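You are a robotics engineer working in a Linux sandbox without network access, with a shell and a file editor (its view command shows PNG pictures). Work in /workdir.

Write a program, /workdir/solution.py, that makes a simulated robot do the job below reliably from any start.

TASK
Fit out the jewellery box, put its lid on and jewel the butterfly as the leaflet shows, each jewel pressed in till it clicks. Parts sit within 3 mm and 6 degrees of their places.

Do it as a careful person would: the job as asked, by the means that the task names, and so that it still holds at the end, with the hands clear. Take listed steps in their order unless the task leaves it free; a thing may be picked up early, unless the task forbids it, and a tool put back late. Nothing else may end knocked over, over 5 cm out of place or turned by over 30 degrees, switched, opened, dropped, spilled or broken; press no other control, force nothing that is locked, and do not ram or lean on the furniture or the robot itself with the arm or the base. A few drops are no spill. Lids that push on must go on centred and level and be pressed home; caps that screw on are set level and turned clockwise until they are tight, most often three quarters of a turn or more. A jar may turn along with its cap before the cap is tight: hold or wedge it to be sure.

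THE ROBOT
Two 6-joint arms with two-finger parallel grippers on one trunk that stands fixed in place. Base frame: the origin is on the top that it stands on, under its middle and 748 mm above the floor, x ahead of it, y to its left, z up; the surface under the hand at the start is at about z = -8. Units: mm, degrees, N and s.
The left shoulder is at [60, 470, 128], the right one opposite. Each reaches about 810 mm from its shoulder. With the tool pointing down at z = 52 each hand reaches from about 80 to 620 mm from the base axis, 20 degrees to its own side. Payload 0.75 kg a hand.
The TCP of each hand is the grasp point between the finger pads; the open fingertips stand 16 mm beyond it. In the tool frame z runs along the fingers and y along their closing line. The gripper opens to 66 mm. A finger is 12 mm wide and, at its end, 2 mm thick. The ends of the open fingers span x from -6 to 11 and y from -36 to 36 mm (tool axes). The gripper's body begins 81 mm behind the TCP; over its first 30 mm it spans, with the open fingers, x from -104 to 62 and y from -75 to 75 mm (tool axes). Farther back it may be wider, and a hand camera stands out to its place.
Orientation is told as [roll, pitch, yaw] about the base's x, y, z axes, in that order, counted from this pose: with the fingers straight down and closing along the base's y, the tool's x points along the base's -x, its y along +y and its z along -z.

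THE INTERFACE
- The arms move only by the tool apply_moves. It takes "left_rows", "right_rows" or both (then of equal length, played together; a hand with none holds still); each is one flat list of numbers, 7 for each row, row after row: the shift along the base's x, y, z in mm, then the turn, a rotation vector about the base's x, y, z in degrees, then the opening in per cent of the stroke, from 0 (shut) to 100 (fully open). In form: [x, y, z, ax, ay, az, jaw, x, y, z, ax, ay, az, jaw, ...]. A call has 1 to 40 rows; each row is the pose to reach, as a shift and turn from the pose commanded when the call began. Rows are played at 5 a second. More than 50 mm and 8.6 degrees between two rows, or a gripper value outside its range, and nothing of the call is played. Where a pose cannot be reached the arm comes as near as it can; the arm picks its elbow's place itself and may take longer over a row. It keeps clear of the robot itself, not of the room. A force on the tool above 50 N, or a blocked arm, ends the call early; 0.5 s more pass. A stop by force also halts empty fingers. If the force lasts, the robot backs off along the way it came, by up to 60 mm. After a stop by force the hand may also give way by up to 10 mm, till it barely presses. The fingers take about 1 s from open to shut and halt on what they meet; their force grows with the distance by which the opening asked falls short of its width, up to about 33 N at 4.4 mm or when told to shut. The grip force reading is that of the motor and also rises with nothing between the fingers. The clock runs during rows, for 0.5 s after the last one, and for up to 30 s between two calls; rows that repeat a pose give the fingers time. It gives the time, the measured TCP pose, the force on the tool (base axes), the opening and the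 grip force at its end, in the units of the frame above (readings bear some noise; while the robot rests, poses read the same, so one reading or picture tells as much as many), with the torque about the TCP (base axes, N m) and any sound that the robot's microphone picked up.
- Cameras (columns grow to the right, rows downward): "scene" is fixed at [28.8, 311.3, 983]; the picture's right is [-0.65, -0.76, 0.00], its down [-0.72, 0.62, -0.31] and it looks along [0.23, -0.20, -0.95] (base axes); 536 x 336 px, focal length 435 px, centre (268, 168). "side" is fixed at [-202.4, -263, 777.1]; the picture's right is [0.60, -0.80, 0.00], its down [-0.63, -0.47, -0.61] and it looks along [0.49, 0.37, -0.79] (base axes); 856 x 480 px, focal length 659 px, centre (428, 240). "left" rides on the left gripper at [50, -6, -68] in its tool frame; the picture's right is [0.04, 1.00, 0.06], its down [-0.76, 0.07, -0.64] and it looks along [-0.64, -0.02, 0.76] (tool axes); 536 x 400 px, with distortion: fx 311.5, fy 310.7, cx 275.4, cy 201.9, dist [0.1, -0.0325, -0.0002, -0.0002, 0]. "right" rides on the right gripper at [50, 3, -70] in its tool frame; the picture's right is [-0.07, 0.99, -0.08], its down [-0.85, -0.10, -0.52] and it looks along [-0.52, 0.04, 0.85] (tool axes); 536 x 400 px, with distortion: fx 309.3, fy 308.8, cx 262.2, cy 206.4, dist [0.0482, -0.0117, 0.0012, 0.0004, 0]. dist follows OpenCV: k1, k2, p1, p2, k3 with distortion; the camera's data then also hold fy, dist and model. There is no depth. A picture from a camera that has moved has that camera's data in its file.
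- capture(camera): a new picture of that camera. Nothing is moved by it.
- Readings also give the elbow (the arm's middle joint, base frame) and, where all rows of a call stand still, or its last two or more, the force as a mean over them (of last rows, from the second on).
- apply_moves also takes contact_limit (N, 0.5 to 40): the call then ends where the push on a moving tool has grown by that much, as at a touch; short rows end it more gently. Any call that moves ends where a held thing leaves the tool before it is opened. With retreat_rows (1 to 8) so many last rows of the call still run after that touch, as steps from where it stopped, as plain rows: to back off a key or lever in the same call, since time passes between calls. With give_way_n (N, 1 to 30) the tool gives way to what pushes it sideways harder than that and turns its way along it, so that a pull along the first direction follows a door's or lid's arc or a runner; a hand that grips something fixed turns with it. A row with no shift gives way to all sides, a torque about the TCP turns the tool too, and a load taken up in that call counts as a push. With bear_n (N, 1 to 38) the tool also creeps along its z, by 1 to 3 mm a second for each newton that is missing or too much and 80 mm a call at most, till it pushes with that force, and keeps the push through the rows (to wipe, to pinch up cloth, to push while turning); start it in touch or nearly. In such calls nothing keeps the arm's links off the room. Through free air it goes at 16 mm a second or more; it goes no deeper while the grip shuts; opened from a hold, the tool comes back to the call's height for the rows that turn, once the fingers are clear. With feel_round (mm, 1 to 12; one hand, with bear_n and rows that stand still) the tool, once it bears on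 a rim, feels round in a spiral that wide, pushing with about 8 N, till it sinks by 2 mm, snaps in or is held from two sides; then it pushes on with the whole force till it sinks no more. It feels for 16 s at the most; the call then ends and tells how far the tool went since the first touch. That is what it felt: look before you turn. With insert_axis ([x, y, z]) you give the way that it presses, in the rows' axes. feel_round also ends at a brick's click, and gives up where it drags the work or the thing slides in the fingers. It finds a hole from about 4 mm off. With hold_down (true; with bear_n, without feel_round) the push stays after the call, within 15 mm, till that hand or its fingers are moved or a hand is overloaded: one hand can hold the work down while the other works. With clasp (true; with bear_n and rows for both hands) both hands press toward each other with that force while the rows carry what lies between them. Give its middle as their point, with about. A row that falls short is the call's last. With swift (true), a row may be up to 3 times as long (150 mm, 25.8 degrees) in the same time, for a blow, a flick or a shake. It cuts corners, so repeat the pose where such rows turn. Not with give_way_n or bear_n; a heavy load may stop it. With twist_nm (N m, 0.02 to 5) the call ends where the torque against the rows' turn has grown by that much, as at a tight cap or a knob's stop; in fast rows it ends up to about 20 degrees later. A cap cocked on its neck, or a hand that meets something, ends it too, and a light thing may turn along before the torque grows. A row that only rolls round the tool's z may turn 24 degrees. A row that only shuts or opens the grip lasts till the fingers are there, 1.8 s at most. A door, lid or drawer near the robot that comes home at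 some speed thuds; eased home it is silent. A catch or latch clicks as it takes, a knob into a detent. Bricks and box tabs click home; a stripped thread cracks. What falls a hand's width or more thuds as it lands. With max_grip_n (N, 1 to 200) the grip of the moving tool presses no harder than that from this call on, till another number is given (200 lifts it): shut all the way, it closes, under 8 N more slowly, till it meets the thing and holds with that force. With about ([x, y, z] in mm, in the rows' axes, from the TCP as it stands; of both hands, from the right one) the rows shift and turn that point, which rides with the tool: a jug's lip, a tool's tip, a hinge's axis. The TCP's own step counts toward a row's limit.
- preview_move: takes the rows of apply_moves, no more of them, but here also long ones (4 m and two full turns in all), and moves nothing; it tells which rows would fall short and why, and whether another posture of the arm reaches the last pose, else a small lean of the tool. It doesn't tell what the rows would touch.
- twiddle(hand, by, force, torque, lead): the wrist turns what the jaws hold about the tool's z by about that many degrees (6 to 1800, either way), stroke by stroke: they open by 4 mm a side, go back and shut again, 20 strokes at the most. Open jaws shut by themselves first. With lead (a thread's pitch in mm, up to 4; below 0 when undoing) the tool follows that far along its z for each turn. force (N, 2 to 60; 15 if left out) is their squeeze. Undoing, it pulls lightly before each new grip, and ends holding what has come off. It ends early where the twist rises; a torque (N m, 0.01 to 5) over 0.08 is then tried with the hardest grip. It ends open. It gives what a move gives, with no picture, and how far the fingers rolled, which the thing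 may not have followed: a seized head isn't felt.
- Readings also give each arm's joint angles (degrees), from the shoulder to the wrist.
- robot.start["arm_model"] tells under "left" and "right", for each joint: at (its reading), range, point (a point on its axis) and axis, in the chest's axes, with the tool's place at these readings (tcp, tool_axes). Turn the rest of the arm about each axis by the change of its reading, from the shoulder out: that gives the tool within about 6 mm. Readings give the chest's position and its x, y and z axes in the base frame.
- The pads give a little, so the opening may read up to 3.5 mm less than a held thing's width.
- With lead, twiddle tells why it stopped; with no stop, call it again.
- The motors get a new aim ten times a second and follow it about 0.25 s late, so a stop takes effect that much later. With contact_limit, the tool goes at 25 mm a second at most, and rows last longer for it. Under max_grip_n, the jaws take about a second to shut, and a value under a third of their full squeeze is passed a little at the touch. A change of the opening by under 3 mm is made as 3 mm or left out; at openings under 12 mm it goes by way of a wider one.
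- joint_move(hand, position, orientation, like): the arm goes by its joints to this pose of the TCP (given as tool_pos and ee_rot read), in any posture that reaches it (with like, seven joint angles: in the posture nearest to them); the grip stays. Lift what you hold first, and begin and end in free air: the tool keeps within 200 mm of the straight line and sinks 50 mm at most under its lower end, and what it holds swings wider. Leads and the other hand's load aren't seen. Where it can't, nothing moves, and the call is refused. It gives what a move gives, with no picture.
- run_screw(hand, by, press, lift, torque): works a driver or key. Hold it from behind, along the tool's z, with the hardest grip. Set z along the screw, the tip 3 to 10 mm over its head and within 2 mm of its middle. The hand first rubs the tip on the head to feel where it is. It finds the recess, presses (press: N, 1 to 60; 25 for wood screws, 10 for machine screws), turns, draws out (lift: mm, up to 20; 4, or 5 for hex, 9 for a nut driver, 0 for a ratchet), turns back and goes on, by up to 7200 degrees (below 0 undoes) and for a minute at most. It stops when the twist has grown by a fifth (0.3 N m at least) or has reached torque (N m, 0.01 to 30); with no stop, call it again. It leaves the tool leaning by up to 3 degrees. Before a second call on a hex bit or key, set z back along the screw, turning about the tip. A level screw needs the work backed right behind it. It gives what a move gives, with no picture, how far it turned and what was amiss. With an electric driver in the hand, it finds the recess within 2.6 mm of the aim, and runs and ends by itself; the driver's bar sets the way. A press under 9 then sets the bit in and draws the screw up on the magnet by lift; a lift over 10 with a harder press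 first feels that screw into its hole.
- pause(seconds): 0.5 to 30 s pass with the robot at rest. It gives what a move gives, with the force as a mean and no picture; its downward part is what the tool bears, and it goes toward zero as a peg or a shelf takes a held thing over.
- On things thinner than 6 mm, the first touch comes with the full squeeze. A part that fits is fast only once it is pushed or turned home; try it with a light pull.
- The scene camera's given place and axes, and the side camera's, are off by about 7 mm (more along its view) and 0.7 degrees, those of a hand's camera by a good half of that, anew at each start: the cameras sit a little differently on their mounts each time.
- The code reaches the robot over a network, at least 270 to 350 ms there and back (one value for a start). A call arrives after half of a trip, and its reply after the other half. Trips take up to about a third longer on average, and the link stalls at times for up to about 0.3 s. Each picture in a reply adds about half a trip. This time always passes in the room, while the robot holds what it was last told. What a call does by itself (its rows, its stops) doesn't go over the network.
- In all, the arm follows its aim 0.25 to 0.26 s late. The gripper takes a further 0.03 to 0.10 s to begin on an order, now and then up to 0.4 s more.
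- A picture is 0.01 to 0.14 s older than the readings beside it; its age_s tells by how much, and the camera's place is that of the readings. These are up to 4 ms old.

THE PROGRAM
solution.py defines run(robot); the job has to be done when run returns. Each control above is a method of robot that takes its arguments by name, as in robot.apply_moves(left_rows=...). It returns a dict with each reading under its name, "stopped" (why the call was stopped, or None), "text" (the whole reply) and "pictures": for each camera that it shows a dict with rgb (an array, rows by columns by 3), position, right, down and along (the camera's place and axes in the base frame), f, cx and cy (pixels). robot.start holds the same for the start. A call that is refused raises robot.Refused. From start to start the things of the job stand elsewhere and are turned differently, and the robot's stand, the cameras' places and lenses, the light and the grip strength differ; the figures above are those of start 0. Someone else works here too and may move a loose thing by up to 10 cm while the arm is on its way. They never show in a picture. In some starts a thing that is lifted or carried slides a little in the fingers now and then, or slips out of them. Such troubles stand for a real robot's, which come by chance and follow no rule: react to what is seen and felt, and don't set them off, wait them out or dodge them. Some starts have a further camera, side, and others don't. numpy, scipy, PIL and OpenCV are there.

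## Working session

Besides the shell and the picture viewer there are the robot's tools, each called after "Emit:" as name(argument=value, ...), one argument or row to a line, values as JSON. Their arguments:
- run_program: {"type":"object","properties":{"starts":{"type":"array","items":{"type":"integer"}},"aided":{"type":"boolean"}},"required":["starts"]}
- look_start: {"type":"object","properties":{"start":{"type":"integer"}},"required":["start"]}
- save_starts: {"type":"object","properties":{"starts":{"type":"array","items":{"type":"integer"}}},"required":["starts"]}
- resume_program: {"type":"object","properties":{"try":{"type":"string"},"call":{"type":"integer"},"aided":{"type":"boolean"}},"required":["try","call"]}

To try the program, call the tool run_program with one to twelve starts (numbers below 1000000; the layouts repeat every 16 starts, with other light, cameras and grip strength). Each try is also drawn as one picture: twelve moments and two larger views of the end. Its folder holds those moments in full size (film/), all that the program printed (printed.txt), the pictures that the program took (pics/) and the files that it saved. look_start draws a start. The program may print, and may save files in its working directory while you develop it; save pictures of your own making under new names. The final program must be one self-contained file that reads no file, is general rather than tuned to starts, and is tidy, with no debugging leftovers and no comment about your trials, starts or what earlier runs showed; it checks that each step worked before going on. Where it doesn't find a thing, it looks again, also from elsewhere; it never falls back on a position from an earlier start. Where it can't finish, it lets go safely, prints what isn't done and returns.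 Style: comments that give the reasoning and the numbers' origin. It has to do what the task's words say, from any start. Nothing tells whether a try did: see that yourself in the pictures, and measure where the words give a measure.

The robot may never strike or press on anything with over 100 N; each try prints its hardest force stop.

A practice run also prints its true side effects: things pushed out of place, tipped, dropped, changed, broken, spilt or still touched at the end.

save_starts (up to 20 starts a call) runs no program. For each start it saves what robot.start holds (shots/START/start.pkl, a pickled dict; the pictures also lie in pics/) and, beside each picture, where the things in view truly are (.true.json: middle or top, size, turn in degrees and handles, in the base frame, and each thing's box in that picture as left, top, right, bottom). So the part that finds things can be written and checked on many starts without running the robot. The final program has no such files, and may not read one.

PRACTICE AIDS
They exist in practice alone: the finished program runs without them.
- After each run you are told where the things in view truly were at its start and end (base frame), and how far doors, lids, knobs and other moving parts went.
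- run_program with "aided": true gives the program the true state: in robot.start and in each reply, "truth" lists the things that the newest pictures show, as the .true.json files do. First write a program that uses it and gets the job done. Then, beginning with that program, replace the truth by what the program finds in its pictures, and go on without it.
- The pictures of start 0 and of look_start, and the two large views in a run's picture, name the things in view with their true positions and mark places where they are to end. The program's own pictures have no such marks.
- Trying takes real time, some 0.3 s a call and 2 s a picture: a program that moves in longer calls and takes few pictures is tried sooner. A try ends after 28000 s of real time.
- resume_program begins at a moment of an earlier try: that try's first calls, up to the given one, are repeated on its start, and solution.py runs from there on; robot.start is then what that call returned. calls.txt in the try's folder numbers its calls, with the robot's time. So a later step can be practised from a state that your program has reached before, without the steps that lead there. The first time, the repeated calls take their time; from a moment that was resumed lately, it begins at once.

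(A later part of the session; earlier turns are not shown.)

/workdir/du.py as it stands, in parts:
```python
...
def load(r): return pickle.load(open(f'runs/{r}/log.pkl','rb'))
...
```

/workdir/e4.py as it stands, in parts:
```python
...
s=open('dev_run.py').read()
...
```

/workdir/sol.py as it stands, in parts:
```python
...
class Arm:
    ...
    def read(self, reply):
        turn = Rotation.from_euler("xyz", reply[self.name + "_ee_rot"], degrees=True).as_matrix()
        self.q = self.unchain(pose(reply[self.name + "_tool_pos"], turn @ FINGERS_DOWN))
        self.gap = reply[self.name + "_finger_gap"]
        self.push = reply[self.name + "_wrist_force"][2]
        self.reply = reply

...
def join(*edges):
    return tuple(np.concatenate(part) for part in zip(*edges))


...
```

Emit:
run_program(
  starts=[32,33,34,36,38,41,42,46,47,51],
  aided=true,
)

```text
start 32: the program ran to its end; ended at 2312 s after 1025 calls; force stops 0; side effects: none; picture: runs/020_start32/film.png
truly, at the start (base frame, mm): walnut jewellery box middle [338.0, 182.0, 17.0], turned -143.0 degrees; butterfly lid middle [277.0, 400.0, 10.0], turned 4.0 degrees; long divider middle [343.0, -77.0, 17.0], turned 97.0 degrees; short divider middle [368.0, -31.0, 17.0], turned 97.0 degrees; short divider middle [398.0, -28.0, 17.0], turned 97.0 degrees; purple ring pad middle [397.0, -137.0, 18.0], turned -96.0 degrees; large teal jewel middle [246.0, -4.0, 7.0], turned 81.0 degrees; large teal jewel middle [293.0, -40.0, 7.0], turned 119.0 degrees; small pink jewel middle [302.0, -124.0, 7.0], turned -120.0 degrees; small pink jewel middle [256.0, -87.0, 7.0], turned -37.0 degrees; small blue jewel middle [277.0, 46.0, 1.0], turned -121.0 degrees; small blue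 jewel middle [288.0, 1.0, 7.0], turned -81.0 degrees; large purple jewel middle [221.0, -186.0, 2.0], turned 109.0 degrees; large purple jewel middle [298.0, -82.0, 7.0], turned -164.0 degrees; small teal jewel middle [261.0, -129.0, 7.0], turned -123.0 degrees; small teal jewel middle [307.0, -166.0, 7.0], turned -96.0 degrees
truly, at the end (base frame, mm): walnut jewellery box middle [337.0, 183.0, 17.0], turned -142.0 degrees; butterfly lid middle [337.0, 183.0, 54.0], turned -142.0 degrees; long divider middle [338.0, 183.0, 16.0], turned 38.0 degrees; short divider middle [315.0, 166.0, 16.0], turned 128.0 degrees; short divider middle [360.0, 201.0, 16.0], turned 128.0 degrees; purple ring pad middle [319.0, 204.0, 17.0], turned 36.0 degrees; large teal jewel middle [312.0, 115.0, 56.0], turned -151.0 degrees; large teal jewel middle [410.0, 191.0, 56.0], turned -22.0 degrees; small pink jewel middle [326.0, 149.0, 56.0], turned 174.0 degrees; small pink jewel middle [373.0, 186.0, 56.0], turned 91.0 degrees; small blue jewel middle [389.0, 211.0, 56.0], turned 67.0 degrees; small blue jewel middle [298.0, 140.0, 56.0], turned 126.0 degrees; large purple jewel middle [356.0, 241.0, 56.0], turned -100.0 degrees; large purple jewel middle [277.0, 180.0, 56.0], turned -96.0 degrees; small teal jewel middle [348.0, 212.0, 56.0], turned 139.0 degrees; small teal jewel middle [307.0, 180.0, 56.0], turned -12.0 degrees
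the lid is no longer where it was; looking again
done 15 calls 1025 cpu 110

start 33: the program ran to its end; ended at 1171 s after 492 calls; force stops 0; side effects: none; picture: runs/020_start33/film.png
truly, at the start (base frame, mm): walnut jewellery box middle [312.0, 174.0, 23.0], turned 175.0 degrees; butterfly lid middle [324.0, 387.0, 16.0], turned -46.0 degrees; long divider middle [306.0, -86.0, 23.0], turned 81.0 degrees; short divider middle [356.0, -48.0, 23.0], turned 86.0 degrees; short divider middle [398.0, -56.0, 23.0], turned 86.0 degrees; purple ring pad middle [389.0, -180.0, 25.0], turned -61.0 degrees; large teal jewel middle [282.0, 41.0, 8.0], turned 176.0 degrees; large teal jewel middle [280.0, -42.0, 13.0], turned 167.0 degrees; small pink jewel middle [178.0, -125.0, 8.0], turned 132.0 degrees; small pink jewel middle [327.0, 40.0, 8.0], turned -40.0 degrees; small blue jewel middle [274.0, -126.0, 13.0], turned 117.0 degrees; small blue jewel middle [297.0, -198.0, 8.0], turned 60.0 degrees; large purple jewel middle [247.0, -195.0, 8.0], turned -45.0 degrees; large purple jewel middle [277.0, -84.0, 13.0], turned 26.0 degrees; small teal jewel middle [238.0, -39.0, 13.0], turned 108.0 degrees; small teal jewel middle [414.0, -56.0, 8.0], turned 24.0 degrees
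truly, at the end (base frame, mm): walnut jewellery box middle [313.0, 170.0, 23.0], turned 176.0 degrees; butterfly lid middle [312.0, 169.0, 60.0], turned 176.0 degrees; long divider middle [312.0, 170.0, 22.0], turned -4.0 degrees; short divider middle [284.0, 172.0, 22.0], turned -94.0 degrees; short divider middle [342.0, 168.0, 22.0], turned -94.0 degrees; purple ring pad middle [315.0, 199.0, 23.0], turned -4.0 degrees; large teal jewel middle [282.0, 41.0, 8.0], turned 176.0 degrees; large teal jewel middle [280.0, -42.0, 13.0], turned 167.0 degrees; small pink jewel middle [152.0, -40.0, 7.0], turned -169.0 degrees; small pink jewel middle [281.0, 151.0, 62.0], turned -88.0 degrees; small blue jewel middle [274.0, -126.0, 13.0], turned 117.0 degrees; small blue jewel middle [297.0, -198.0, 8.0], turned 60.0 degrees; large purple jewel middle [247.0, -195.0, 8.0], turned -45.0 degrees; large purple jewel middle [277.0, -84.0, 13.0], turned 27.0 degrees; small teal jewel middle [238.0, -39.0, 13.0], turned 108.0 degrees; small teal jewel middle [414.0, -56.0, 8.0], turned 24.0 degrees
the right arm fell short: out of reach; looking again
the right arm fell short: out of reach; looking again
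the right arm fell short: out of reach; looking again
the right arm fell short: out of reach; looking again
the right arm fell short: out of reach; looking again
the right arm fell short: out of reach; looking again
FAILED small pink jewel
the right arm fell short: out of reach
the right arm fell short: out of reach
the right arm fell short: out of reach
done 6 calls 492 cpu 60

start 34: the program ran to its end; ended at 1495 s after 599 calls; force stops 0; side effects: none; picture: runs/020_start34/film.png
truly, at the start (base frame, mm): walnut jewellery box middle [218.0, 207.0, 23.0], turned -175.0 degrees; butterfly lid middle [275.0, 429.0, 17.0], turned 66.0 degrees; long divider middle [292.0, -86.0, 23.0], turned 92.0 degrees; short divider middle [321.0, -43.0, 23.0], turned 92.0 degrees; short divider middle [351.0, -42.0, 23.0], turned 92.0 degrees; purple ring pad middle [358.0, -176.0, 25.0], turned -74.0 degrees; large teal jewel middle [306.0, 49.0, 8.0], turned -93.0 degrees; large teal jewel middle [208.0, -174.0, 14.0], turned 151.0 degrees; small pink jewel middle [243.0, -4.0, 13.0], turned -138.0 degrees; small pink jewel middle [248.0, -130.0, 13.0], turned 55.0 degrees; small blue jewel middle [353.0, 50.0, 8.0], turned 170.0 degrees; small blue jewel middle [267.0, -239.0, 7.0], turned 0.0 degrees; large purple jewel middle [246.0, -88.0, 14.0], turned -151.0 degrees; large purple jewel middle [212.0, 42.0, 8.0], turned -27.0 degrees; small teal jewel middle [206.0, -132.0, 13.0], turned -20.0 degrees; small teal jewel middle [204.0, -90.0, 13.0], turned 64.0 degrees
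truly, at the end (base frame, mm): walnut jewellery box middle [211.0, 216.0, 23.0], turned -171.0 degrees; butterfly lid middle [275.0, 429.0, 17.0], turned 66.0 degrees; long divider middle [210.0, 215.0, 22.0], turned 9.0 degrees; short divider middle [346.0, 148.0, 0.0], turned -180.0 degrees; short divider middle [182.0, 211.0, 22.0], turned -81.0 degrees; purple ring pad middle [358.0, -176.0, 25.0], turned -74.0 degrees; large teal jewel middle [306.0, 49.0, 8.0], turned -93.0 degrees; large teal jewel middle [208.0, -174.0, 14.0], turned 151.0 degrees; small pink jewel middle [243.0, -4.0, 13.0], turned -138.0 degrees; small pink jewel middle [248.0, -130.0, 13.0], turned 55.0 degrees; small blue jewel middle [353.0, 50.0, 8.0], turned 170.0 degrees; small blue jewel middle [267.0, -239.0, 7.0], turned 0.0 degrees; large purple jewel middle [246.0, -88.0, 14.0], turned -151.0 degrees; large purple jewel middle [212.0, 42.0, 8.0], turned -27.0 degrees; small teal jewel middle [206.0, -132.0, 13.0], turned -20.0 degrees; small teal jewel middle [204.0, -90.0, 13.0], turned 64.0 degrees
the short divider has shifted in the fingers; looking again
the short divider has shifted in the fingers; looking again
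the left arm fell short: out of reach; looking again
the fingers met something on their way to the short divider; looking again
the short divider is nowhere to be seen; looking again
the short divider is nowhere to be seen; looking again
FAILED short divider
done 2 calls 599 cpu 122

start 36: the program ran to its end; ended at 2428 s after 1065 calls; force stops 0; side effects: none; picture: runs/020_start36/film.png
truly, at the start (base frame, mm): walnut jewellery box middle [271.0, 318.0, 18.0], turned 177.0 degrees; butterfly lid middle [224.0, 609.0, 12.0], turned 105.0 degrees; long divider middle [311.0, 49.0, 19.0], turned 91.0 degrees; short divider middle [340.0, 91.0, 19.0], turned 91.0 degrees; short divider middle [370.0, 92.0, 19.0], turned 91.0 degrees; purple ring pad middle [408.0, -46.0, 15.0], turned -6.0 degrees; large teal jewel middle [202.0, 181.0, 4.0], turned 103.0 degrees; large teal jewel middle [354.0, 182.0, 4.0], turned -94.0 degrees; small pink jewel middle [223.0, 48.0, 8.0], turned -60.0 degrees; small pink jewel middle [298.0, 177.0, 3.0], turned -121.0 degrees; small blue jewel middle [222.0, 90.0, 8.0], turned -28.0 degrees; small blue jewel middle [224.0, 6.0, 8.0], turned 80.0 degrees; large purple jewel middle [224.0, -36.0, 9.0], turned -120.0 degrees; large purple jewel middle [264.0, 90.0, 9.0], turned -134.0 degrees; small teal jewel middle [266.0, -36.0, 8.0], turned 27.0 degrees; small teal jewel middle [266.0, 6.0, 8.0], turned -106.0 degrees
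truly, at the end (base frame, mm): walnut jewellery box middle [271.0, 321.0, 18.0], turned 175.0 degrees; butterfly lid middle [271.0, 322.0, 56.0], turned 175.0 degrees; long divider middle [271.0, 321.0, 17.0], turned -5.0 degrees; short divider middle [242.0, 324.0, 17.0], turned 85.0 degrees; short divider middle [299.0, 320.0, 17.0], turned -95.0 degrees; purple ring pad middle [274.0, 348.0, 19.0], turned -5.0 degrees; large teal jewel middle [206.0, 289.0, 58.0], turned 53.0 degrees; large teal jewel middle [330.0, 279.0, 58.0], turned -129.0 degrees; small pink jewel middle [300.0, 299.0, 57.0], turned 56.0 degrees; small pink jewel middle [240.0, 305.0, 57.0], turned 54.0 degrees; small blue jewel middle [328.0, 307.0, 57.0], turned 146.0 degrees; small blue jewel middle [213.0, 317.0, 57.0], turned -30.0 degrees; large purple jewel middle [224.0, 360.0, 58.0], turned -36.0 degrees; large purple jewel middle [324.0, 352.0, 58.0], turned -154.0 degrees; small teal jewel middle [247.0, 340.0, 57.0], turned 138.0 degrees; small teal jewel middle [299.0, 336.0, 57.0], turned -175.0 degrees
the ring pad is no longer where it was; looking again
the ring pad is no longer where it was; looking again
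the jewel is no longer where it was; looking again
the jewel is no longer where it was; looking again
the lid is no longer where it was; looking again
done 15 calls 1065 cpu 116

start 38: the program ran to its end; ended at 3003 s after 1331 calls; force stops 0; side effects: none; picture: runs/020_start38/film.png
truly, at the start (base frame, mm): walnut jewellery box middle [310.0, 168.0, 20.0], turned 152.0 degrees; butterfly lid middle [287.0, 452.0, 13.0], turned -54.0 degrees; long divider middle [309.0, -76.0, 20.0], turned 87.0 degrees; short divider middle [341.0, -36.0, 20.0], turned 87.0 degrees; short divider middle [371.0, -38.0, 20.0], turned 87.0 degrees; purple ring pad middle [357.0, -194.0, 18.0], turned -40.0 degrees; large teal jewel middle [265.0, -32.0, 10.0], turned 88.0 degrees; large teal jewel middle [263.0, -74.0, 10.0], turned 115.0 degrees; small pink jewel middle [261.0, -116.0, 10.0], turned -97.0 degrees; small pink jewel middle [290.0, 55.0, 4.0], turned -116.0 degrees; small blue jewel middle [223.0, -30.0, 10.0], turned -132.0 degrees; small blue jewel middle [263.0, -184.0, 3.0], turned -81.0 degrees; large purple jewel middle [200.0, -209.0, 5.0], turned 104.0 degrees; large purple jewel middle [226.0, 12.0, 10.0], turned -141.0 degrees; small teal jewel middle [219.0, -113.0, 10.0], turned 147.0 degrees; small teal jewel middle [397.0, 52.0, 4.0], turned -180.0 degrees
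truly, at the end (base frame, mm): walnut jewellery box middle [312.0, 175.0, 20.0], turned 150.0 degrees; butterfly lid middle [312.0, 174.0, 57.0], turned 150.0 degrees; long divider middle [312.0, 175.0, 19.0], turned 150.0 degrees; short divider middle [287.0, 189.0, 19.0], turned 60.0 degrees; short divider middle [337.0, 160.0, 19.0], turned 60.0 degrees; purple ring pad middle [328.0, 199.0, 20.0], turned -30.0 degrees; large teal jewel middle [265.0, -32.0, 10.0], turned 88.0 degrees; large teal jewel middle [263.0, -74.0, 10.0], turned 115.0 degrees; small pink jewel middle [276.0, 171.0, 59.0], turned -39.0 degrees; small pink jewel middle [328.0, 141.0, 59.0], turned -89.0 degrees; small blue jewel middle [224.0, -30.0, 10.0], turned -131.0 degrees; small blue jewel middle [263.0, -184.0, 3.0], turned -81.0 degrees; large purple jewel middle [200.0, -209.0, 5.0], turned 104.0 degrees; large purple jewel middle [226.0, 12.0, 10.0], turned -141.0 degrees; small teal jewel middle [219.0, -114.0, 10.0], turned 147.0 degrees; small teal jewel middle [397.0, 52.0, 4.0], turned -180.0 degrees
the jewel does not go in; looking again
the jewel has shifted in the fingers; looking again
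the fingers missed the jewel; looking again
the jewel has shifted in the fingers; looking again
the left arm fell short: stopped in row 2 (left hand): the held thing left the tool; the commanded pose is now the measured one; looking again
the jewel has shifted in the fingers; looking again
FAILED small pink jewel
done 6 calls 1331 cpu 164

start 41: the program ran to its end; ended at 3469 s after 1280 calls; force stops 0; side effects: none; picture: runs/020_start41/film.png
truly, at the start (base frame, mm): walnut jewellery box middle [348.0, 143.0, 18.0], turned -179.0 degrees; butterfly lid middle [345.0, 354.0, 11.0], turned 56.0 degrees; long divider middle [332.0, -59.0, 18.0], turned 86.0 degrees; short divider middle [365.0, -19.0, 18.0], turned 86.0 degrees; short divider middle [407.0, -16.0, 18.0], turned 85.0 degrees; purple ring pad middle [374.0, -128.0, 20.0], turned 63.0 degrees; large teal jewel middle [289.0, -14.0, 9.0], turned 126.0 degrees; large teal jewel middle [286.0, -56.0, 9.0], turned 59.0 degrees; small pink jewel middle [188.0, -112.0, 3.0], turned -43.0 degrees; small pink jewel middle [284.0, -98.0, 8.0], turned 144.0 degrees; small blue jewel middle [244.0, -53.0, 8.0], turned 3.0 degrees; small blue jewel middle [343.0, -194.0, 3.0], turned -178.0 degrees; large purple jewel middle [239.0, -137.0, 9.0], turned 164.0 degrees; large purple jewel middle [250.0, 31.0, 9.0], turned -175.0 degrees; small teal jewel middle [292.0, 28.0, 8.0], turned 17.0 degrees; small teal jewel middle [247.0, -11.0, 8.0], turned -35.0 degrees
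truly, at the end (base frame, mm): walnut jewellery box middle [350.0, 140.0, 18.0], turned -180.0 degrees; butterfly lid middle [351.0, 140.0, 55.0], turned -180.0 degrees; long divider middle [350.0, 139.0, 17.0], turned 0.0 degrees; short divider middle [322.0, 140.0, 17.0], turned 90.0 degrees; short divider middle [379.0, 140.0, 17.0], turned -90.0 degrees; purple ring pad middle [351.0, 167.0, 18.0], turned -180.0 degrees; large teal jewel middle [289.0, -14.0, 9.0], turned 126.0 degrees; large teal jewel middle [286.0, -56.0, 9.0], turned 59.0 degrees; small pink jewel middle [188.0, -112.0, 3.0], turned -43.0 degrees; small pink jewel middle [321.0, 119.0, 57.0], turned -95.0 degrees; small blue jewel middle [245.0, -54.0, 8.0], turned 3.0 degrees; small blue jewel middle [343.0, -194.0, 3.0], turned -178.0 degrees; large purple jewel middle [239.0, -137.0, 9.0], turned 164.0 degrees; large purple jewel middle [250.0, 30.0, 9.0], turned -175.0 degrees; small teal jewel middle [292.0, 27.0, 8.0], turned 17.0 degrees; small teal jewel middle [247.0, -12.0, 8.0], turned -35.0 degrees
the small pink jewel is nowhere to be seen; looking again
the small pink jewel is nowhere to be seen; looking again
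the small pink jewel is nowhere to be seen; looking again
the jewel is no longer where it was; looking again
the small pink jewel is nowhere to be seen; looking again
the small pink jewel is nowhere to be seen; looking again
FAILED small pink jewel
done 6 calls 1280 cpu 529

start 42: the program ran to its end; ended at 2845 s after 1190 calls; force stops 0; side effects: none; picture: runs/020_start42/film.png
truly, at the start (base frame, mm): walnut jewellery box middle [213.0, 184.0, 24.0], turned -85.0 degrees; butterfly lid middle [285.0, 423.0, 18.0], turned -106.0 degrees; long divider middle [294.0, -85.0, 24.0], turned 86.0 degrees; short divider middle [326.0, -44.0, 24.0], turned 88.0 degrees; short divider middle [356.0, -45.0, 24.0], turned 88.0 degrees; purple ring pad middle [332.0, -142.0, 26.0], turned -178.0 degrees; large teal jewel middle [167.0, 32.0, 10.0], turned -16.0 degrees; large teal jewel middle [296.0, 49.0, 10.0], turned -174.0 degrees; small pink jewel middle [282.0, -194.0, 8.0], turned -148.0 degrees; small pink jewel middle [250.0, 39.0, 9.0], turned -36.0 degrees; small blue jewel middle [247.0, -125.0, 14.0], turned -124.0 degrees; small blue jewel middle [206.0, -81.0, 14.0], turned -5.0 degrees; large purple jewel middle [203.0, -165.0, 15.0], turned 110.0 degrees; large purple jewel middle [250.0, -41.0, 15.0], turned 21.0 degrees; small teal jewel middle [208.0, -39.0, 14.0], turned 71.0 degrees; small teal jewel middle [245.0, -167.0, 14.0], turned -23.0 degrees
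truly, at the end (base frame, mm): walnut jewellery box middle [97.0, 224.0, 24.0], turned -85.0 degrees; butterfly lid middle [96.0, 224.0, 62.0], turned -85.0 degrees; long divider middle [98.0, 224.0, 23.0], turned 95.0 degrees; short divider middle [95.0, 252.0, 23.0], turned 5.0 degrees; short divider middle [100.0, 195.0, 23.0], turned 5.0 degrees; purple ring pad middle [68.0, 219.0, 25.0], turned 92.0 degrees; large teal jewel middle [129.0, 289.0, 64.0], turned -177.0 degrees; large teal jewel middle [140.0, 166.0, 64.0], turned -65.0 degrees; small pink jewel middle [114.0, 256.0, 63.0], turned 134.0 degrees; small pink jewel middle [119.0, 196.0, 63.0], turned 177.0 degrees; small blue jewel middle [111.0, 168.0, 63.0], turned 96.0 degrees; small blue jewel middle [101.0, 283.0, 63.0], turned 165.0 degrees; large purple jewel middle [58.0, 271.0, 64.0], turned 46.0 degrees; large purple jewel middle [67.0, 172.0, 64.0], turned -34.0 degrees; small teal jewel middle [83.0, 197.0, 63.0], turned -90.0 degrees; small teal jewel middle [78.0, 249.0, 63.0], turned 91.0 degrees
the short divider has shifted in the fingers; looking again
the box is no longer where it was; looking again
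the short divider has shifted in the fingers; looking again
done 15 calls 1190 cpu 134

start 46: the program ran to its end; ended at 2584 s after 1097 calls; force stops 0; side effects: none; picture: runs/020_start46/film.png
truly, at the start (base frame, mm): walnut jewellery box middle [274.0, 239.0, 22.0], turned -85.0 degrees; butterfly lid middle [312.0, 539.0, 15.0], turned -177.0 degrees; long divider middle [289.0, -22.0, 22.0], turned 84.0 degrees; short divider middle [334.0, 8.0, 22.0], turned 86.0 degrees; short divider middle [353.0, 13.0, 22.0], turned 84.0 degrees; purple ring pad middle [348.0, -122.0, 23.0], turned -148.0 degrees; large teal jewel middle [210.0, 70.0, 12.0], turned -63.0 degrees; large teal jewel middle [243.0, -18.0, 12.0], turned -89.0 degrees; small pink jewel middle [202.0, -13.0, 12.0], turned -6.0 degrees; small pink jewel middle [263.0, 110.0, 7.0], turned -6.0 degrees; small blue jewel middle [239.0, -59.0, 12.0], turned 144.0 degrees; small blue jewel middle [291.0, -134.0, 5.0], turned -85.0 degrees; large purple jewel middle [203.0, -124.0, 7.0], turned -112.0 degrees; large purple jewel middle [248.0, 24.0, 12.0], turned -11.0 degrees; small teal jewel middle [197.0, -55.0, 12.0], turned -147.0 degrees; small teal jewel middle [206.0, 28.0, 12.0], turned 38.0 degrees
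truly, at the end (base frame, mm): walnut jewellery box middle [267.0, 238.0, 22.0], turned -87.0 degrees; butterfly lid middle [267.0, 237.0, 59.0], turned -87.0 degrees; long divider middle [267.0, 238.0, 21.0], turned -87.0 degrees; short divider middle [268.0, 209.0, 21.0], turned -177.0 degrees; short divider middle [265.0, 267.0, 21.0], turned 3.0 degrees; purple ring pad middle [239.0, 235.0, 22.0], turned -88.0 degrees; large teal jewel middle [308.0, 177.0, 61.0], turned -90.0 degrees; large teal jewel middle [302.0, 301.0, 61.0], turned -26.0 degrees; small pink jewel middle [289.0, 208.0, 61.0], turned -77.0 degrees; small pink jewel middle [286.0, 268.0, 61.0], turned 178.0 degrees; small blue jewel middle [280.0, 180.0, 61.0], turned -36.0 degrees; small blue jewel middle [274.0, 296.0, 61.0], turned 93.0 degrees; large purple jewel middle [236.0, 186.0, 61.0], turned -141.0 degrees; large purple jewel middle [231.0, 286.0, 61.0], turned -8.0 degrees; small teal jewel middle [250.0, 262.0, 61.0], turned 155.0 degrees; small teal jewel middle [253.0, 211.0, 61.0], turned -21.0 degrees
the short divider has shifted in the fingers; looking again
the short divider has shifted in the fingers; looking again
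the short divider has shifted in the fingers; looking again
the box is no longer where it was; looking again
done 15 calls 1097 cpu 108

start 47: the program ran to its end; ended at 2854 s after 1230 calls; force stops 0; side effects: none; picture: runs/020_start47/film.png
truly, at the start (base frame, mm): walnut jewellery box middle [304.0, 167.0, 18.0], turned 105.0 degrees; butterfly lid middle [268.0, 462.0, 11.0], turned -2.0 degrees; long divider middle [293.0, -92.0, 18.0], turned 84.0 degrees; short divider middle [335.0, -53.0, 18.0], turned 87.0 degrees; short divider middle [365.0, -55.0, 18.0], turned 87.0 degrees; purple ring pad middle [370.0, -183.0, 20.0], turned -25.0 degrees; large teal jewel middle [259.0, -49.0, 9.0], turned -104.0 degrees; large teal jewel middle [257.0, -91.0, 9.0], turned -28.0 degrees; small pink jewel middle [254.0, -133.0, 8.0], turned 37.0 degrees; small pink jewel middle [273.0, 35.0, 3.0], turned -41.0 degrees; small blue jewel middle [203.0, 39.0, 3.0], turned 115.0 degrees; small blue jewel middle [212.0, -130.0, 8.0], turned 95.0 degrees; large purple jewel middle [220.0, -5.0, 9.0], turned 165.0 degrees; large purple jewel middle [210.0, -172.0, 9.0], turned -159.0 degrees; small teal jewel middle [252.0, -175.0, 8.0], turned 55.0 degrees; small teal jewel middle [215.0, -88.0, 8.0], turned 123.0 degrees
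truly, at the end (base frame, mm): walnut jewellery box middle [307.0, 174.0, 18.0], turned 104.0 degrees; butterfly lid middle [306.0, 174.0, 55.0], turned 104.0 degrees; long divider middle [306.0, 174.0, 17.0], turned -76.0 degrees; short divider middle [300.0, 202.0, 17.0], turned 14.0 degrees; short divider middle [314.0, 146.0, 17.0], turned 14.0 degrees; purple ring pad middle [336.0, 180.0, 18.0], turned -73.0 degrees; large teal jewel middle [254.0, 225.0, 58.0], turned -104.0 degrees; large teal jewel middle [285.0, 105.0, 58.0], turned 91.0 degrees; small pink jewel middle [280.0, 199.0, 57.0], turned -4.0 degrees; small pink jewel middle [294.0, 141.0, 57.0], turned 4.0 degrees; small blue jewel middle [282.0, 228.0, 57.0], turned 129.0 degrees; small blue jewel middle [311.0, 116.0, 57.0], turned -87.0 degrees; large purple jewel middle [327.0, 231.0, 58.0], turned 45.0 degrees; large purple jewel middle [351.0, 134.0, 58.0], turned 5.0 degrees; small teal jewel middle [328.0, 153.0, 57.0], turned 160.0 degrees; small teal jewel middle [315.0, 204.0, 57.0], turned 61.0 degrees
the short divider has shifted in the fingers; looking again
the ring pad has shifted in the fingers; looking again
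done 15 calls 1230 cpu 127

start 51: the program ran to its end; ended at 2282 s after 932 calls; force stops 1, the hardest at 50 N; side effects: none; picture: runs/020_start51/film.png
truly, at the start (base frame, mm): walnut jewellery box middle [291.0, 21.0, 19.0], turned -154.0 degrees; butterfly lid middle [212.0, 249.0, 12.0], turned -12.0 degrees; long divider middle [323.0, -256.0, 19.0], turned 95.0 degrees; short divider middle [349.0, -212.0, 19.0], turned 95.0 degrees; short divider middle [378.0, -209.0, 19.0], turned 95.0 degrees; purple ring pad middle [377.0, -304.0, 21.0], turned 97.0 degrees; large teal jewel middle [229.0, -129.0, 4.0], turned 102.0 degrees; large teal jewel middle [277.0, -261.0, 9.0], turned -87.0 degrees; small pink jewel middle [231.0, -223.0, 9.0], turned 17.0 degrees; small pink jewel middle [239.0, -306.0, 9.0], turned 93.0 degrees; small blue jewel middle [269.0, -177.0, 9.0], turned 46.0 degrees; small blue jewel middle [285.0, -344.0, 9.0], turned 178.0 degrees; large purple jewel middle [243.0, -348.0, 9.0], turned 152.0 degrees; large purple jewel middle [273.0, -219.0, 9.0], turned 146.0 degrees; small teal jewel middle [281.0, -302.0, 9.0], turned 3.0 degrees; small teal jewel middle [235.0, -264.0, 9.0], turned 104.0 degrees
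truly, at the end (base frame, mm): walnut jewellery box middle [291.0, 22.0, 19.0], turned -154.0 degrees; butterfly lid middle [292.0, 23.0, 56.0], turned -154.0 degrees; long divider middle [291.0, 22.0, 18.0], turned 26.0 degrees; short divider middle [265.0, 9.0, 18.0], turned -64.0 degrees; short divider middle [317.0, 35.0, 18.0], turned 116.0 degrees; purple ring pad middle [279.0, 46.0, 19.0], turned -154.0 degrees; large teal jewel middle [364.0, 15.0, 58.0], turned 38.0 degrees; large teal jewel middle [253.0, -39.0, 58.0], turned 58.0 degrees; small pink jewel middle [327.0, 18.0, 58.0], turned 88.0 degrees; small pink jewel middle [273.0, -8.0, 58.0], turned -16.0 degrees; small blue jewel middle [348.0, 39.0, 58.0], turned -4.0 degrees; small blue jewel middle [244.0, -12.0, 58.0], turned 83.0 degrees; large purple jewel middle [232.0, 31.0, 58.0], turned 148.0 degrees; large purple jewel middle [322.0, 75.0, 58.0], turned 97.0 degrees; small teal jewel middle [308.0, 48.0, 58.0], turned -106.0 degrees; small teal jewel middle [261.0, 26.0, 58.0], turned -3.0 degrees
the left arm fell short: stopped in row 3 (left hand): the force on the tool passed its limit at 50 N (the readings are from after the stop); the commanded pose is now the measured one; looking again
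the right arm fell short: out of reach; looking again
the right arm fell short: out of reach; looking again
the right arm fell short: out of reach; looking again
done 15 calls 932 cpu 102
```

```bash
cd /workdir; grep -n -m1 -B8 -A2 "out of reach" runs/020_start33/notes.txt | cut -c1-190; grep -n -m1 -B4 -A3 "out of reach" runs/020_start51/notes.txt | cut -c1-190; python3 - <<'EOF'
from du import *
for r in ('020_start33','020_start51'):
    D=load(r); k=0
    for l in D['log']:
        if l['kind']!='look' and ('out of reach' in l['r']['text'] or l['r']['stopped']):
            k+=1
            if k<3: print(r,l['n'],l['tag'],l['r']['text'].split('\n')[0][:500],l['r']['right_tool_pos'],l['r']['right_ee_rot'],l['r']['right_joint angles'],l['r']['left_tool_pos'])
EOF
```

```text
122-447 1065s ===== 6 small pink jewel
123-451 1074s inspect left FAILED ['small pin'] [519.9 149.1  13.3] y0 t0 TRUE small pin [281 151  62] y-88 t0 
124-456 1087s inspect right True ['small pin', 'small tea', 'small blu'] [ 185.2 -124.7    7.1] y180 t180 TRUE small pin [ 178 -125    8] y132 t180 
125-456 1087s plan right lean -140 at [1.7 0.  2. ] cost 10.01 open 28.00 VIA TABLE 1.4s
126-460 1105s track jewel 3 True 0.97/61 [-1.   0.2 -0.6 -0.  -0.   0.1]
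127-462 1108s track jewel 1 True 1.00/63 [ 0.1 -0.  -0.1 -0.   0.   0. ]
128-467 1122s lower from [ 0.8 -0.3  0. ] to [ 0.8 -0.3  0. ] push 5.00
129-470 1126s check_hold gap 16.30 0.95/37 [ 0.1  0.1 -0.   0.   0.   0. ] slid [-0.5  0.1 -0.5] [ 0.  -0.1  0. ] TRUE small pin [ 178 -126   42] y132 t180
130:472 1140s TROUBLE the right arm fell short: out of reach
131-473 1141s TROUBLE the right arm fell short: out of reach
132-474 1143s TROUBLE the right arm fell short: out of reach
241-761 1874s MARK 
242-761 1874s ===== 12 large teal jewel
243-765 1884s inspect right True ['large tea'] [ 232.2 -129.6    5.2] y0 t0 TRUE large tea [ 229 -129    4] y102 t0 
244-765 1884s plan right lean 5 at [-0.1  0.  -1.7] cost 1.25 open 34.00 direct 1.3s
245:766 1888s TROUBLE the right arm fell short: out of reach
246-773 1903s inspect right True ['large tea'] [ 231.9 -130.     5.2] y-0 t0 TRUE large tea [ 229 -129    4] y102 t0 
247-773 1903s plan right lean 5 at [-0.1  0.  -1.7] cost 1.25 open 34.00 direct 1.3s
248-774 1907s TROUBLE the right arm fell short: out of reach
020_start33 472 ['swing', 'travel', 'set_down', 'carry', 'fit', 'run', '<module>'] time_s: 1140.2 [162.1, -25.2, 118.2] [-2.2, -39.4, -68.8] [83.6, 50.4, 0.0, 39.8, -18.5, 125.2, 147.2] [293.6, 539.6, 232.3]
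020_start33 473 ['glide', 'travel', 'recover', 'fit', 'run', '<module>', '_run_code'] time_s: 1141.4 [160.8, -29.8, 114.1] [-3.4, -40.7, -68.3] [83.6, 50.3, 0.0, 41.3, -18.2, 125.4, 147.4] [293.6, 539.6, 232.3]
020_start51 388 ['bear', 'press', 'seat', 'carry', 'fit', 'run', '<module>'] time_s: 1011.6 [296.8, -542.0, 229.9] [-1.6, -0.7, -1.5] [-15.8, -21.8, 0.0, 111.6, -1.4, 89.1, -14.3] [296.9, 22.7, 70.2]
020_start51 766 ['swing', 'travel', 'pick', 'carry', 'fit', 'run', '<module>'] time_s: 1888.0 [234.1, -159.1, 102.3] [-21.6, 19.8, -144.7] [52.4, -8.5, 0.0, 129.9, 25.9, 36.2, 175.3] [297.5, 541.0, 232.4]
```

```bash
cd /workdir && python3 - <<'EOF'
from du import *
for r in ('020_start33','020_start51','020_start34'):
    D=load(r); k=0
    for l in D['log']:
        if l['kind']!='look' and ('out of reach' in l['r']['text']):
            k+=1
            if k<3: print(r,l['n'],l['tag'][:3],[x[:420] for x in l['r']['text'].split('\n') if 'out of reach' in x])
EOF
grep -n -B8 -A6 "STOPPED" runs/020_start51/notes.txt | cut -c1-190
```

```text
020_start33 472 ['swing', 'travel', 'set_down'] ['right hand out of reach, approached as far as the arm can: row 19 (row 19: joint 5 at its end (1 is at the shoulder); short by 4.0 mm and 3.0 degrees)']
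020_start33 473 ['glide', 'travel', 'recover'] ['right hand out of reach, approached as far as the arm can: row 2 (row 2: joint 5 at its end (1 is at the shoulder); short by 5.0 mm and 0.0 degrees)']
020_start51 766 ['swing', 'travel', 'pick'] ['right hand out of reach, approached as far as the arm can: row 2 (row 2: joint 6 at its end (1 is at the shoulder); short by 9.0 mm and 0.0 degrees)']
020_start51 774 ['swing', 'travel', 'pick'] ['right hand out of reach, approached as far as the arm can: row 3 (row 3: joint 6 at its end (1 is at the shoulder); short by 7.0 mm and 1.0 degrees)']
020_start34 412 ['swing', 'travel', 'aim'] ['left hand out of reach, approached as far as the arm can: row 39 (row 39: joint 6 at its end (1 is at the shoulder); short by 7.0 mm and 8.0 degrees)']
97-355 945s plan left lean 0 at [0. 0. 4.] cost 0.10 open 25 direct 0.0s
98-359 953s track lid 3 True 0.83/102 [-0.   0.5 -0.2  0.  -0.  -0. ]
99-361 956s track lid 1 True 0.81/98 [ 0.1  0.2  0.1  0.  -0.  -0. ]
100-365 967s lower from [-0.5  0.4  0.3] to [-0.5  0.4  0.3] push 4.80
101-368 972s check_hold gap 13.30 0.84/79 [ 0.1 -0.1  0.1 -0.1 -0.6 -0.3] slid [ 0.6 -0.1  0.3] [-0.1 -0.8 -0.3] TRUE butterfly [212 248  47] y-13 t0
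102-370 978s check_hold gap 13.30 0.84/79 [ 0.1  0.  -0.   0.1 -0.1  0. ] slid [ 0.6 -0.   0.3] [-0.1 -0.9 -0.2] TRUE butterfly [289  22 109] y-155 t1
103-372 982s check_hold gap 13.30 0.85/80 [-0.  0.  0. -0.  0.  0.] slid [ 0.6 -0.   0.3] [-0.1 -0.9 -0.2] TRUE butterfly [292  23  72] y-154 t1
104-383 1004s lower from [ 0.2 -0.5  9.3] to [-0.6 -0.2 -0.4] push 11.60
105:388 1012s STOPPED stopped in row 3 (left hand): the force on the tool passed its limit at 50 N (the readings are from after the stop); the commanded pose is now the measured one ['bear',
106-388 1012s TROUBLE the left arm fell short: stopped in row 3 (left hand): the force on the tool passed its limit at 50 N (the readings are from after the stop); the commanded pose is now 
107-393 1022s check_hold gap 13.30 0.83/74 [-0.4 -0.1 -4.  -0.3 -0.8 -0. ] slid [ 0.1 -0.  -3.6] [-0.4 -1.7 -0.2] TRUE butterfly [207 231  43] y-90 t0
108-398 1032s lower from [-0.3 -0.3  7.5] to [-0.5  1.2 -0.6] push 15.90
109-406 1048s inspect left True ['lid'] [210.7 234.2  10.9] y-90 t0 TRUE butterfly [206 235  12] y-90 t0 
110-406 1048s plan left lean 0 at [0. 0. 4.] cost 0.07 open 25 direct 0.0s
111-410 1055s track lid 3 True 0.85/105 [-0.1 -0.  -0.4 -0.  -0.  -0. ]
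```

```bash
cd /workdir && cat > st1.py <<'EOF'
from du import *; import sys,glob,os
for d in sorted(glob.glob('runs/%s*'%sys.argv[1])):
    r=os.path.basename(d); D=load(r); L=[l for l in D['log'] if l['kind']!='look']; out=[]; k=0; cur=None
    for l in L:
        if 'press' in l['tag']:
            h='left' if 'left_rows' in l['args'] else 'right'
            if cur is None: cur=dict(k=0,click=None,F=[],ph='push_home' in l['tag'],n=l['n']); out.append(cur)
            cur['F'].append(l['r'][h+'_wrist_force'][2])
            if 'snap' in l['r']['text'] and cur['click'] is None: cur['click']=8+4*cur['k']
            cur['k']+=1
        else:
            cur=None
            if 'heard' in l['r']['text']: out.append(dict(x='%s@%s'%([x for x in l['r']['text'].split('\n') if 'heard' in x][0][7:20],l['tag'][1][:5])))
    print(r[4:],' '.join(o.get('x') or '%s%s/%d'%('P'*o['ph'],o['click'] or '-',max(o['F'])) for o in out))
EOF
python3 st1.py 020; for s in 32 33 36 38 41 42 46 47 51; do awk '/===== 4/,/===== 5/' runs/020_start$s/notes.txt | grep -B1 " press" | cut -d' ' -f3- | tr '\n' ' ' | cut -c1-150; echo; done
```

```text
start32 -/14 -/12 -/13 P-/9 -/34 snap@lower -/8 snap@lower -/10 snap@lower -/8 snap@lower -/11 -/48 snap@lower P-/10 snap@lower -/9 snap@lower -/11 snap@lower -/10 snap@lower -/8 -/47 snap@lower P-/9
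start33 -/14 -/15 -/15 P-/9 -/37 snap@lower -/13
start34 -/12 -/12
start36 -/11 -/8 -/12 P-/8 -/32 snap@lower -/7 snap@lower -/6 -/41 snap@lower P-/7 snap@lower -/11 snap@lower -/9 snap@lower -/10 snap@lower -/3 snap@lower -/8 snap@lower -/8 snap@lower -/15
start38 -/13 -/13 -/11 P-/10 -/32 28/31 -/40 24/34
start41 -/13 -/14 -/14 P-/9 -/34 snap@lower -/10
start42 -/8 -/13 -/10 P-/4 -/27 snap@lower -/8 8/10 snap@lower -/6 snap@lower -/3 snap@lower -/8 24/25 snap@lower -/5 snap@lower -/1 snap@lower -/2 28/26
start46 -/12 -/16 -/13 P-/11 -/36 snap@lower -/13 snap@lower -/10 snap@lower -/10 snap@lower -/8 snap@lower -/10 snap@lower -/11 snap@lower -/8 snap@lower -/11 snap@lower -/12 12/24
start47 -/15 -/15 -/13 P-/7 -/37 32/46 24/31 28/44 -/45 P28/43 24/37 24/35 24/32 24/35 24/33 -/48 P24/35
start51 -/13 -/14 -/15 P-/11 -/23 -/36 snap@lower -/13 snap@lower -/16 snap@lower -/15 snap@lower -/7 snap@lower -/12 snap@lower -/7 snap@lower -/17 snap@lower -/13 snap@lower -/14 snap@lower -/11
lower from [0.6 0.4 8.2] to [-0.8 -0.9 -0.8] push 17.40 press push 34.40 off [-0.7  0.4 -3.9] clicks 0 

lower from [ 0.3  0.9 10.3] to [ 0.9  0.  -1.5] push 14.10 press push 37.50 off [-0.1  0.8 -4.6] clicks 0 

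lower from [1.  0.8 9. ] to [0.2 0.2 0.1] push 18.30 press push 32.10 off [ 0.2 -0.1  0.1] clicks 0 

lower from [ 0.5 -0.2  9.4] to [-0.2  1.1 -0.7] push 16.30 press push 32.20 off [-0.6 -0.7 -4.1] clicks 0 

lower from [-0.4 -0.6  8. ] to [-0.1  0.2 -0.8] push 18.60 press push 34.70 off [-0.2 -0.2 -0.6] clicks 0 

lower from [ 0.4 -0.1 10.1] to [ 0.   0.3 -0.4] push 20.00 press push 27.90 off [-0.9 -0.1 -0.3] clicks 0 

lower from [-0.5 -0.2  9.5] to [-0.6  0.6 -0.7] push 15.40 press push 36.30 off [ 0.7  0.6 -0.7] clicks 0 

lower from [ 0.1 -0.5  8.8] to [-0.6  0.4 -0.5] push 15.30 press push 37.60 off [ 0.  -0.3 -4.3] clicks 0 

lower from [0.3 0.3 8.1] to [-0.8  0.7 -0.3] push 16.20 press push 36.80 off [ 0.5  0.2 -5. ] clicks 0 
```

```bash
cd /workdir && awk '/===== 6/,0' runs/020_start38/notes.txt | cut -c1-175 | head -42
```

```text
492 1198s ===== 6 small pink jewel
496 1206s inspect left True ['small pin'] [290.5  53.6   9.6] y-0 t0 TRUE small pin [290  55   4] y-116 t0 
496 1206s plan left lean 0 at [ 0.   0.  -1.7] cost 0.00 open 28.00 direct 0.6s
500 1215s track jewel 3 True 0.96/48 [ 0.3 -0.3  0.1  0.   0.  -0. ]
502 1217s track jewel 1 True 0.93/54 [ 0.4  0.1 -0.1 -0.   0.  -0. ]
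506 1227s lower from [-0.  -0.4  1.5] to [ 0.   0.3 -1.4] push 4.50
509 1231s check_hold gap 15.80 0.77/27 [ 0.6 -0.1  0.1 -0.  -0.1  0. ] slid [ 0.6 -0.1 -1.2] [-0.  -0.2  0. ] TRUE small pin [291  54  39] y-116 t0
511 1234s check_hold gap 15.80 0.91/31 [ 0.1 -0.2  0.1 -0.  -0.  -0. ] slid [ 0.7 -0.3 -1.2] [-0.  -0.2  0. ] TRUE small pin [326 144 111] y-132 t0
511 1234s track lid 3 True 0.89/156 [-0.3 -0.1  0.4  0.   0.   0.2]
513 1238s check_hold gap 15.80 0.76/26 [-0.1 -0.1  0.   0.1 -0.5  0. ] slid [ 0.5 -0.4 -1.1] [ 0.  -0.7 -0. ] TRUE small pin [325 141  72] y-131 t1
513 1238s track lid 1 True 0.83/136 [-0.1  0.5 -0.2  0.  -0.  -0.2]
522 1258s lower from [-0.5 -0.4 10.1] to [ 2.4 -0.9  9.6] push 13.80
525 1262s check_hold gap 16.00 0.62/21 [-0.1  0.  -0.1 -0.  -0.6  0. ] slid [ 0.5 -0.4 -1.1] [ 0.  -0.7 -0. ] TRUE small pin [326 143 110] y-131 t7
525 1262s track lid 3 True 0.88/155 [-0.1 -0.2 -0.2  0.   0.   0. ]
527 1266s check_hold gap 16.00 0.74/25 [ 0.1  0.1 -0.1  0.  -0.6  0. ] slid [ 0.6 -0.3 -1.2] [ 0.  -1.3 -0. ] TRUE small pin [325 143  68] y-131 t8
527 1266s track lid 1 True 0.87/138 [ 0.  -0.1  0.   0.  -0.  -0. ]
536 1285s lower from [-0.2  0.2 10.2] to [6.2 0.2 7.9] push 12.60
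539 1290s check_hold gap 16.00 0.51/18 [ 0.2  0.1 -0.   0.   0.1  0. ] slid [ 0.6 -0.3 -1.2] [ 0.  -1.3 -0. ] TRUE small pin [324 143 109] y-129 t38
539 1290s track lid 3 True 0.86/151 [-0.3 -0.2  0.1  0.   0.   0. ]
541 1294s check_hold gap 16.00 0.66/23 [ 0.2  0.2 -0.   0.  -0.1  0. ] slid [ 0.8 -0.1 -1.2] [ 0.1 -1.4 -0. ] TRUE small pin [323 145  69] y-129 t38
541 1294s track lid 1 True 0.83/130 [ 0.   0.2  0.2  0.  -0.  -0.1]
548 1308s lower from [0.1 0.3 8.6] to [3.1 0.2 7. ] push 17.30
551 1313s check_hold gap 16.00 0.69/24 [ 0.7  0.1 -0.   0.  -0.1  0. ] slid [ 1.5 -0.  -1.2] [ 0.1 -1.5  0. ] TRUE small pin [322 145 111] y-128 t47
551 1313s track lid 3 True 0.85/148 [ 0.4 -0.9  0.5  0.   0.   0.3]
553 1316s check_hold gap 16.00 0.77/27 [-0.4  0.   0.   0.  -0.1  0. ] slid [ 1.1 -0.  -1.2] [ 0.1 -1.6 -0. ] TRUE small pin [322 144  72] y-127 t46
553 1316s track lid 1 True 0.79/128 [ 0.  -0.1 -0.   0.   0.   0.4]
558 1324s lower from [0.3 0.9 9.2] to [0.7 0.1 6.7] push 17.10
561 1329s check_hold gap 16.00 0.63/22 [-0.3 -0.   0.   0.  -0.3 -0. ] slid [ 0.8 -0.  -1.2] [ 0.1 -1.9 -0. ] TRUE small pin [322 145 110] y-127 t47
561 1329s track lid 3 True 0.86/151 [ 0.2  0.2 -0.1  0.   0.  -0.4]
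563 1333s check_hold gap 16.00 0.78/28 [ 0.1  0.  -0.   0.  -0.2  0. ] slid [ 0.9  0.  -1.2] [ 0.2 -2.1 -0. ] TRUE small pin [323 144  71] y-127 t47
563 1333s track lid 1 True 0.86/138 [-0.3  0.3 -0.2  0.  -0.  -0.1]
568 1342s lower from [ 0.  -0.   8.5] to [ 0.5 -0.7  7.2] push 17.90
571 1346s check_hold gap 16.00 0.69/25 [ 0.  -0.  -0.1  0.   0.   0. ] slid [ 0.9 -0.  -1.3] [ 0.2 -2.1 -0. ] TRUE small pin [324 144 111] y-127 t47
571 1346s track lid 3 True 0.86/152 [-0.  -0.2 -0.3  0.  -0.   0.1]
573 1350s check_hold gap 16.00 0.72/26 [ 0.   0.  -0.   0.1 -0.2  0. ] slid [ 0.9 -0.  -1.3] [ 0.3 -2.3 -0. ] TRUE small pin [324 146  72] y-127 t46
573 1350s track lid 1 True 0.85/139 [-0.   0.3  0.1  0.  -0.  -0.1]
579 1361s lower from [-0.1 -0.2  8.9] to [ 0.9 -0.2  7.3] push 17.70
582 1366s check_hold gap 16.00 0.69/24 [-0.3 -0.  -0.   0.  -0.1  0. ] slid [ 0.6 -0.  -1.3] [ 0.3 -2.4 -0. ] TRUE small pin [323 146 111] y-127 t47
582 1366s track lid 3 True 0.85/150 [-0.1 -0.1 -0.   0.  -0.   0.1]
584 1370s check_hold gap 16.00 0.66/23 [ 0.  -0.  -0.   0.  -0.1 -0. ] slid [ 0.6 -0.  -1.3] [ 0.3 -2.5 -0. ] TRUE small pin [323 145  71] y-126 t47
584 1370s track lid 1 True 0.86/138 [-0.1  0.1  0.   0.  -0.  -0.1]
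589 1378s lower from [-0.5 -0.1  8.6] to [ 0.3 -0.5  7.6] push 19.30
```

```bash
cd /workdir && cat > st2.py <<'EOF'
import sys,glob,re
for f in sorted(glob.glob('runs/%s*/notes.txt'%sys.argv[1])):
    T=open(f).read(); m=re.search(r'table (\S+)',T); tab=float(m.group(1)) if m else 0; out=[]
    for k,sec in enumerate(T.split('=====')[1:]):
        if not int(sys.argv[2])<=k<=int(sys.argv[3]): continue
        o=''; held=False
        for l in sec.split('\n'):
            w=l.split()[2:3]
            if w==['inspect'] and 'True' in l:
                m=re.search(r"'\] \[\s*(\S+)\s+(\S+)\s+(\S+?)\s*\] y\S+ t(\d+)",l); last='%.1f%s'%(float(m.group(3))-tab,'' if int(m.group(4))<5 else 't'+m.group(4))
            if w==['plan']: o+='(%s%s%s)'%(l.split()[3][0],last,'T' if 'VIA' in l else ''); held=False
            if w==['check_hold']: held=True
            if w==['lower'] and held: o+=' %.1f'%float(re.search(r'to \[.*?(\S+?)\s*\]',l).group(1))
            if w==['press']: held=False
            if w==['TROUBLE']: o+='!'; held=False
            if w==['push_home']: o+='P'
        out.append(o)
    print(f[9:16],' | '.join(out))
EOF
python3 st2.py 020 5 14 | cut -c1-330
```

```text
start32 (r15.9T) -0.1(l10.9) 1.6 | (l15.9) -1.9 | (r15.4T) -0.8(l10.4) -2.8 | (r15.5T) -2.7(l10.4) -1.7 | (l15.4) 3.2P | (l10.4) -1.9 | (l15.3) -1.1 | (l15.0) -2.9 | (l15.7) -1.9 | (l10.6) 4.7! -1.0P
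start33 (l10.9) -2.3 | (r9.8t180T)!!!!!!!! -2.1!
start34 
start36 (l10.6) 0.2 | (l15.8) -0.4 | (r20.0t57T)!(l18.4t45)!(l15.3) 3.0P | (l15.4) -2.9 | (l16.2) -1.1 | (l16.0) 3.8 4.5 -1.2 | (l9.9) -2.4 | (l10.1) -1.2 | (l15.6)! -0.7 | (l15.4) -0.8
start38 (l15.9) 2.0 | (l15.0) 9.6 7.9 7.0 6.7 7.2 7.3 7.6 7.6 7.5 7.0 7.1 7.0! 6.4 6.3 6.2 5.3! -0.9(l10.5t90T) 3.8(l11.1t41)!(l10.2t41T) 1.1(l14.8) 9.4 9.3 9.3 4.2 4.0 7.9! 1.7(l8.3t180T) -2.8(l10.7t90T) 1.4(l10.8t40)!(l10.8t41T) 0.6(l15.0) 9.1 7.9! 2.6(l10.9t59T) 0.6(l10.8t41T) 1.0(l14.8) -1.3(l69.4t35) 2.5
start41 (l15.9) -0.3 | !!!(r11.9t180T)!!!
start42 (l10.9) 1.0 | (r10.6t43T) 2.9(l11.0) 0.0 | (l15.6) -2.1 | (r15.4T) -0.8(l10.7) -1.2 | (r15.5T) -0.6(l10.7) -1.3 | (l15.8) -1.2 | (l10.4) -0.5 | (l10.6) -2.2 | (l15.7) -1.7 | (r15.7T) 0.1(l10.7) -0.1
start46 (l16.0) -0.2 | (l11.0) 1.1 | (l15.8) -2.4 | (l15.9) -0.6 | (l21.3t44T) 1.2(l11.6t44) 1.6 | (r11.9t43T) 1.2(l11.0) -0.4 | (l15.7) 1.5 | (l15.9) 1.7 | (r11.9t33T) 2.7(l10.8) -0.7 | (l15.7) 0.3
start47 (r16.0T) 0.5(l10.8) -0.2 | (l10.9) 1.4 | (l15.3) -0.6 | (r15.6T) -1.2(l10.4) -0.3P | (l10.1) -0.2 | (l16.4) 1.3 | (l15.0) 2.5 | (l15.1) -2.1 | (l15.2) -0.7 | (r15.8T) -1.9(l10.3) -0.8P
start51 (r16.0) 0.9 | (r15.9) 1.3 | (r15.9) 2.1 | (r15.6) 0.9 | (r15.9) 0.3 | (r16.1) 0.8 | (r15.8) 0.4 | (r10.8)!(r10.8)!(r10.9)!(r11.0) 0.5 | (r15.7) 0.5 | (r15.8T) 1.2(l10.5) -0.1
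```

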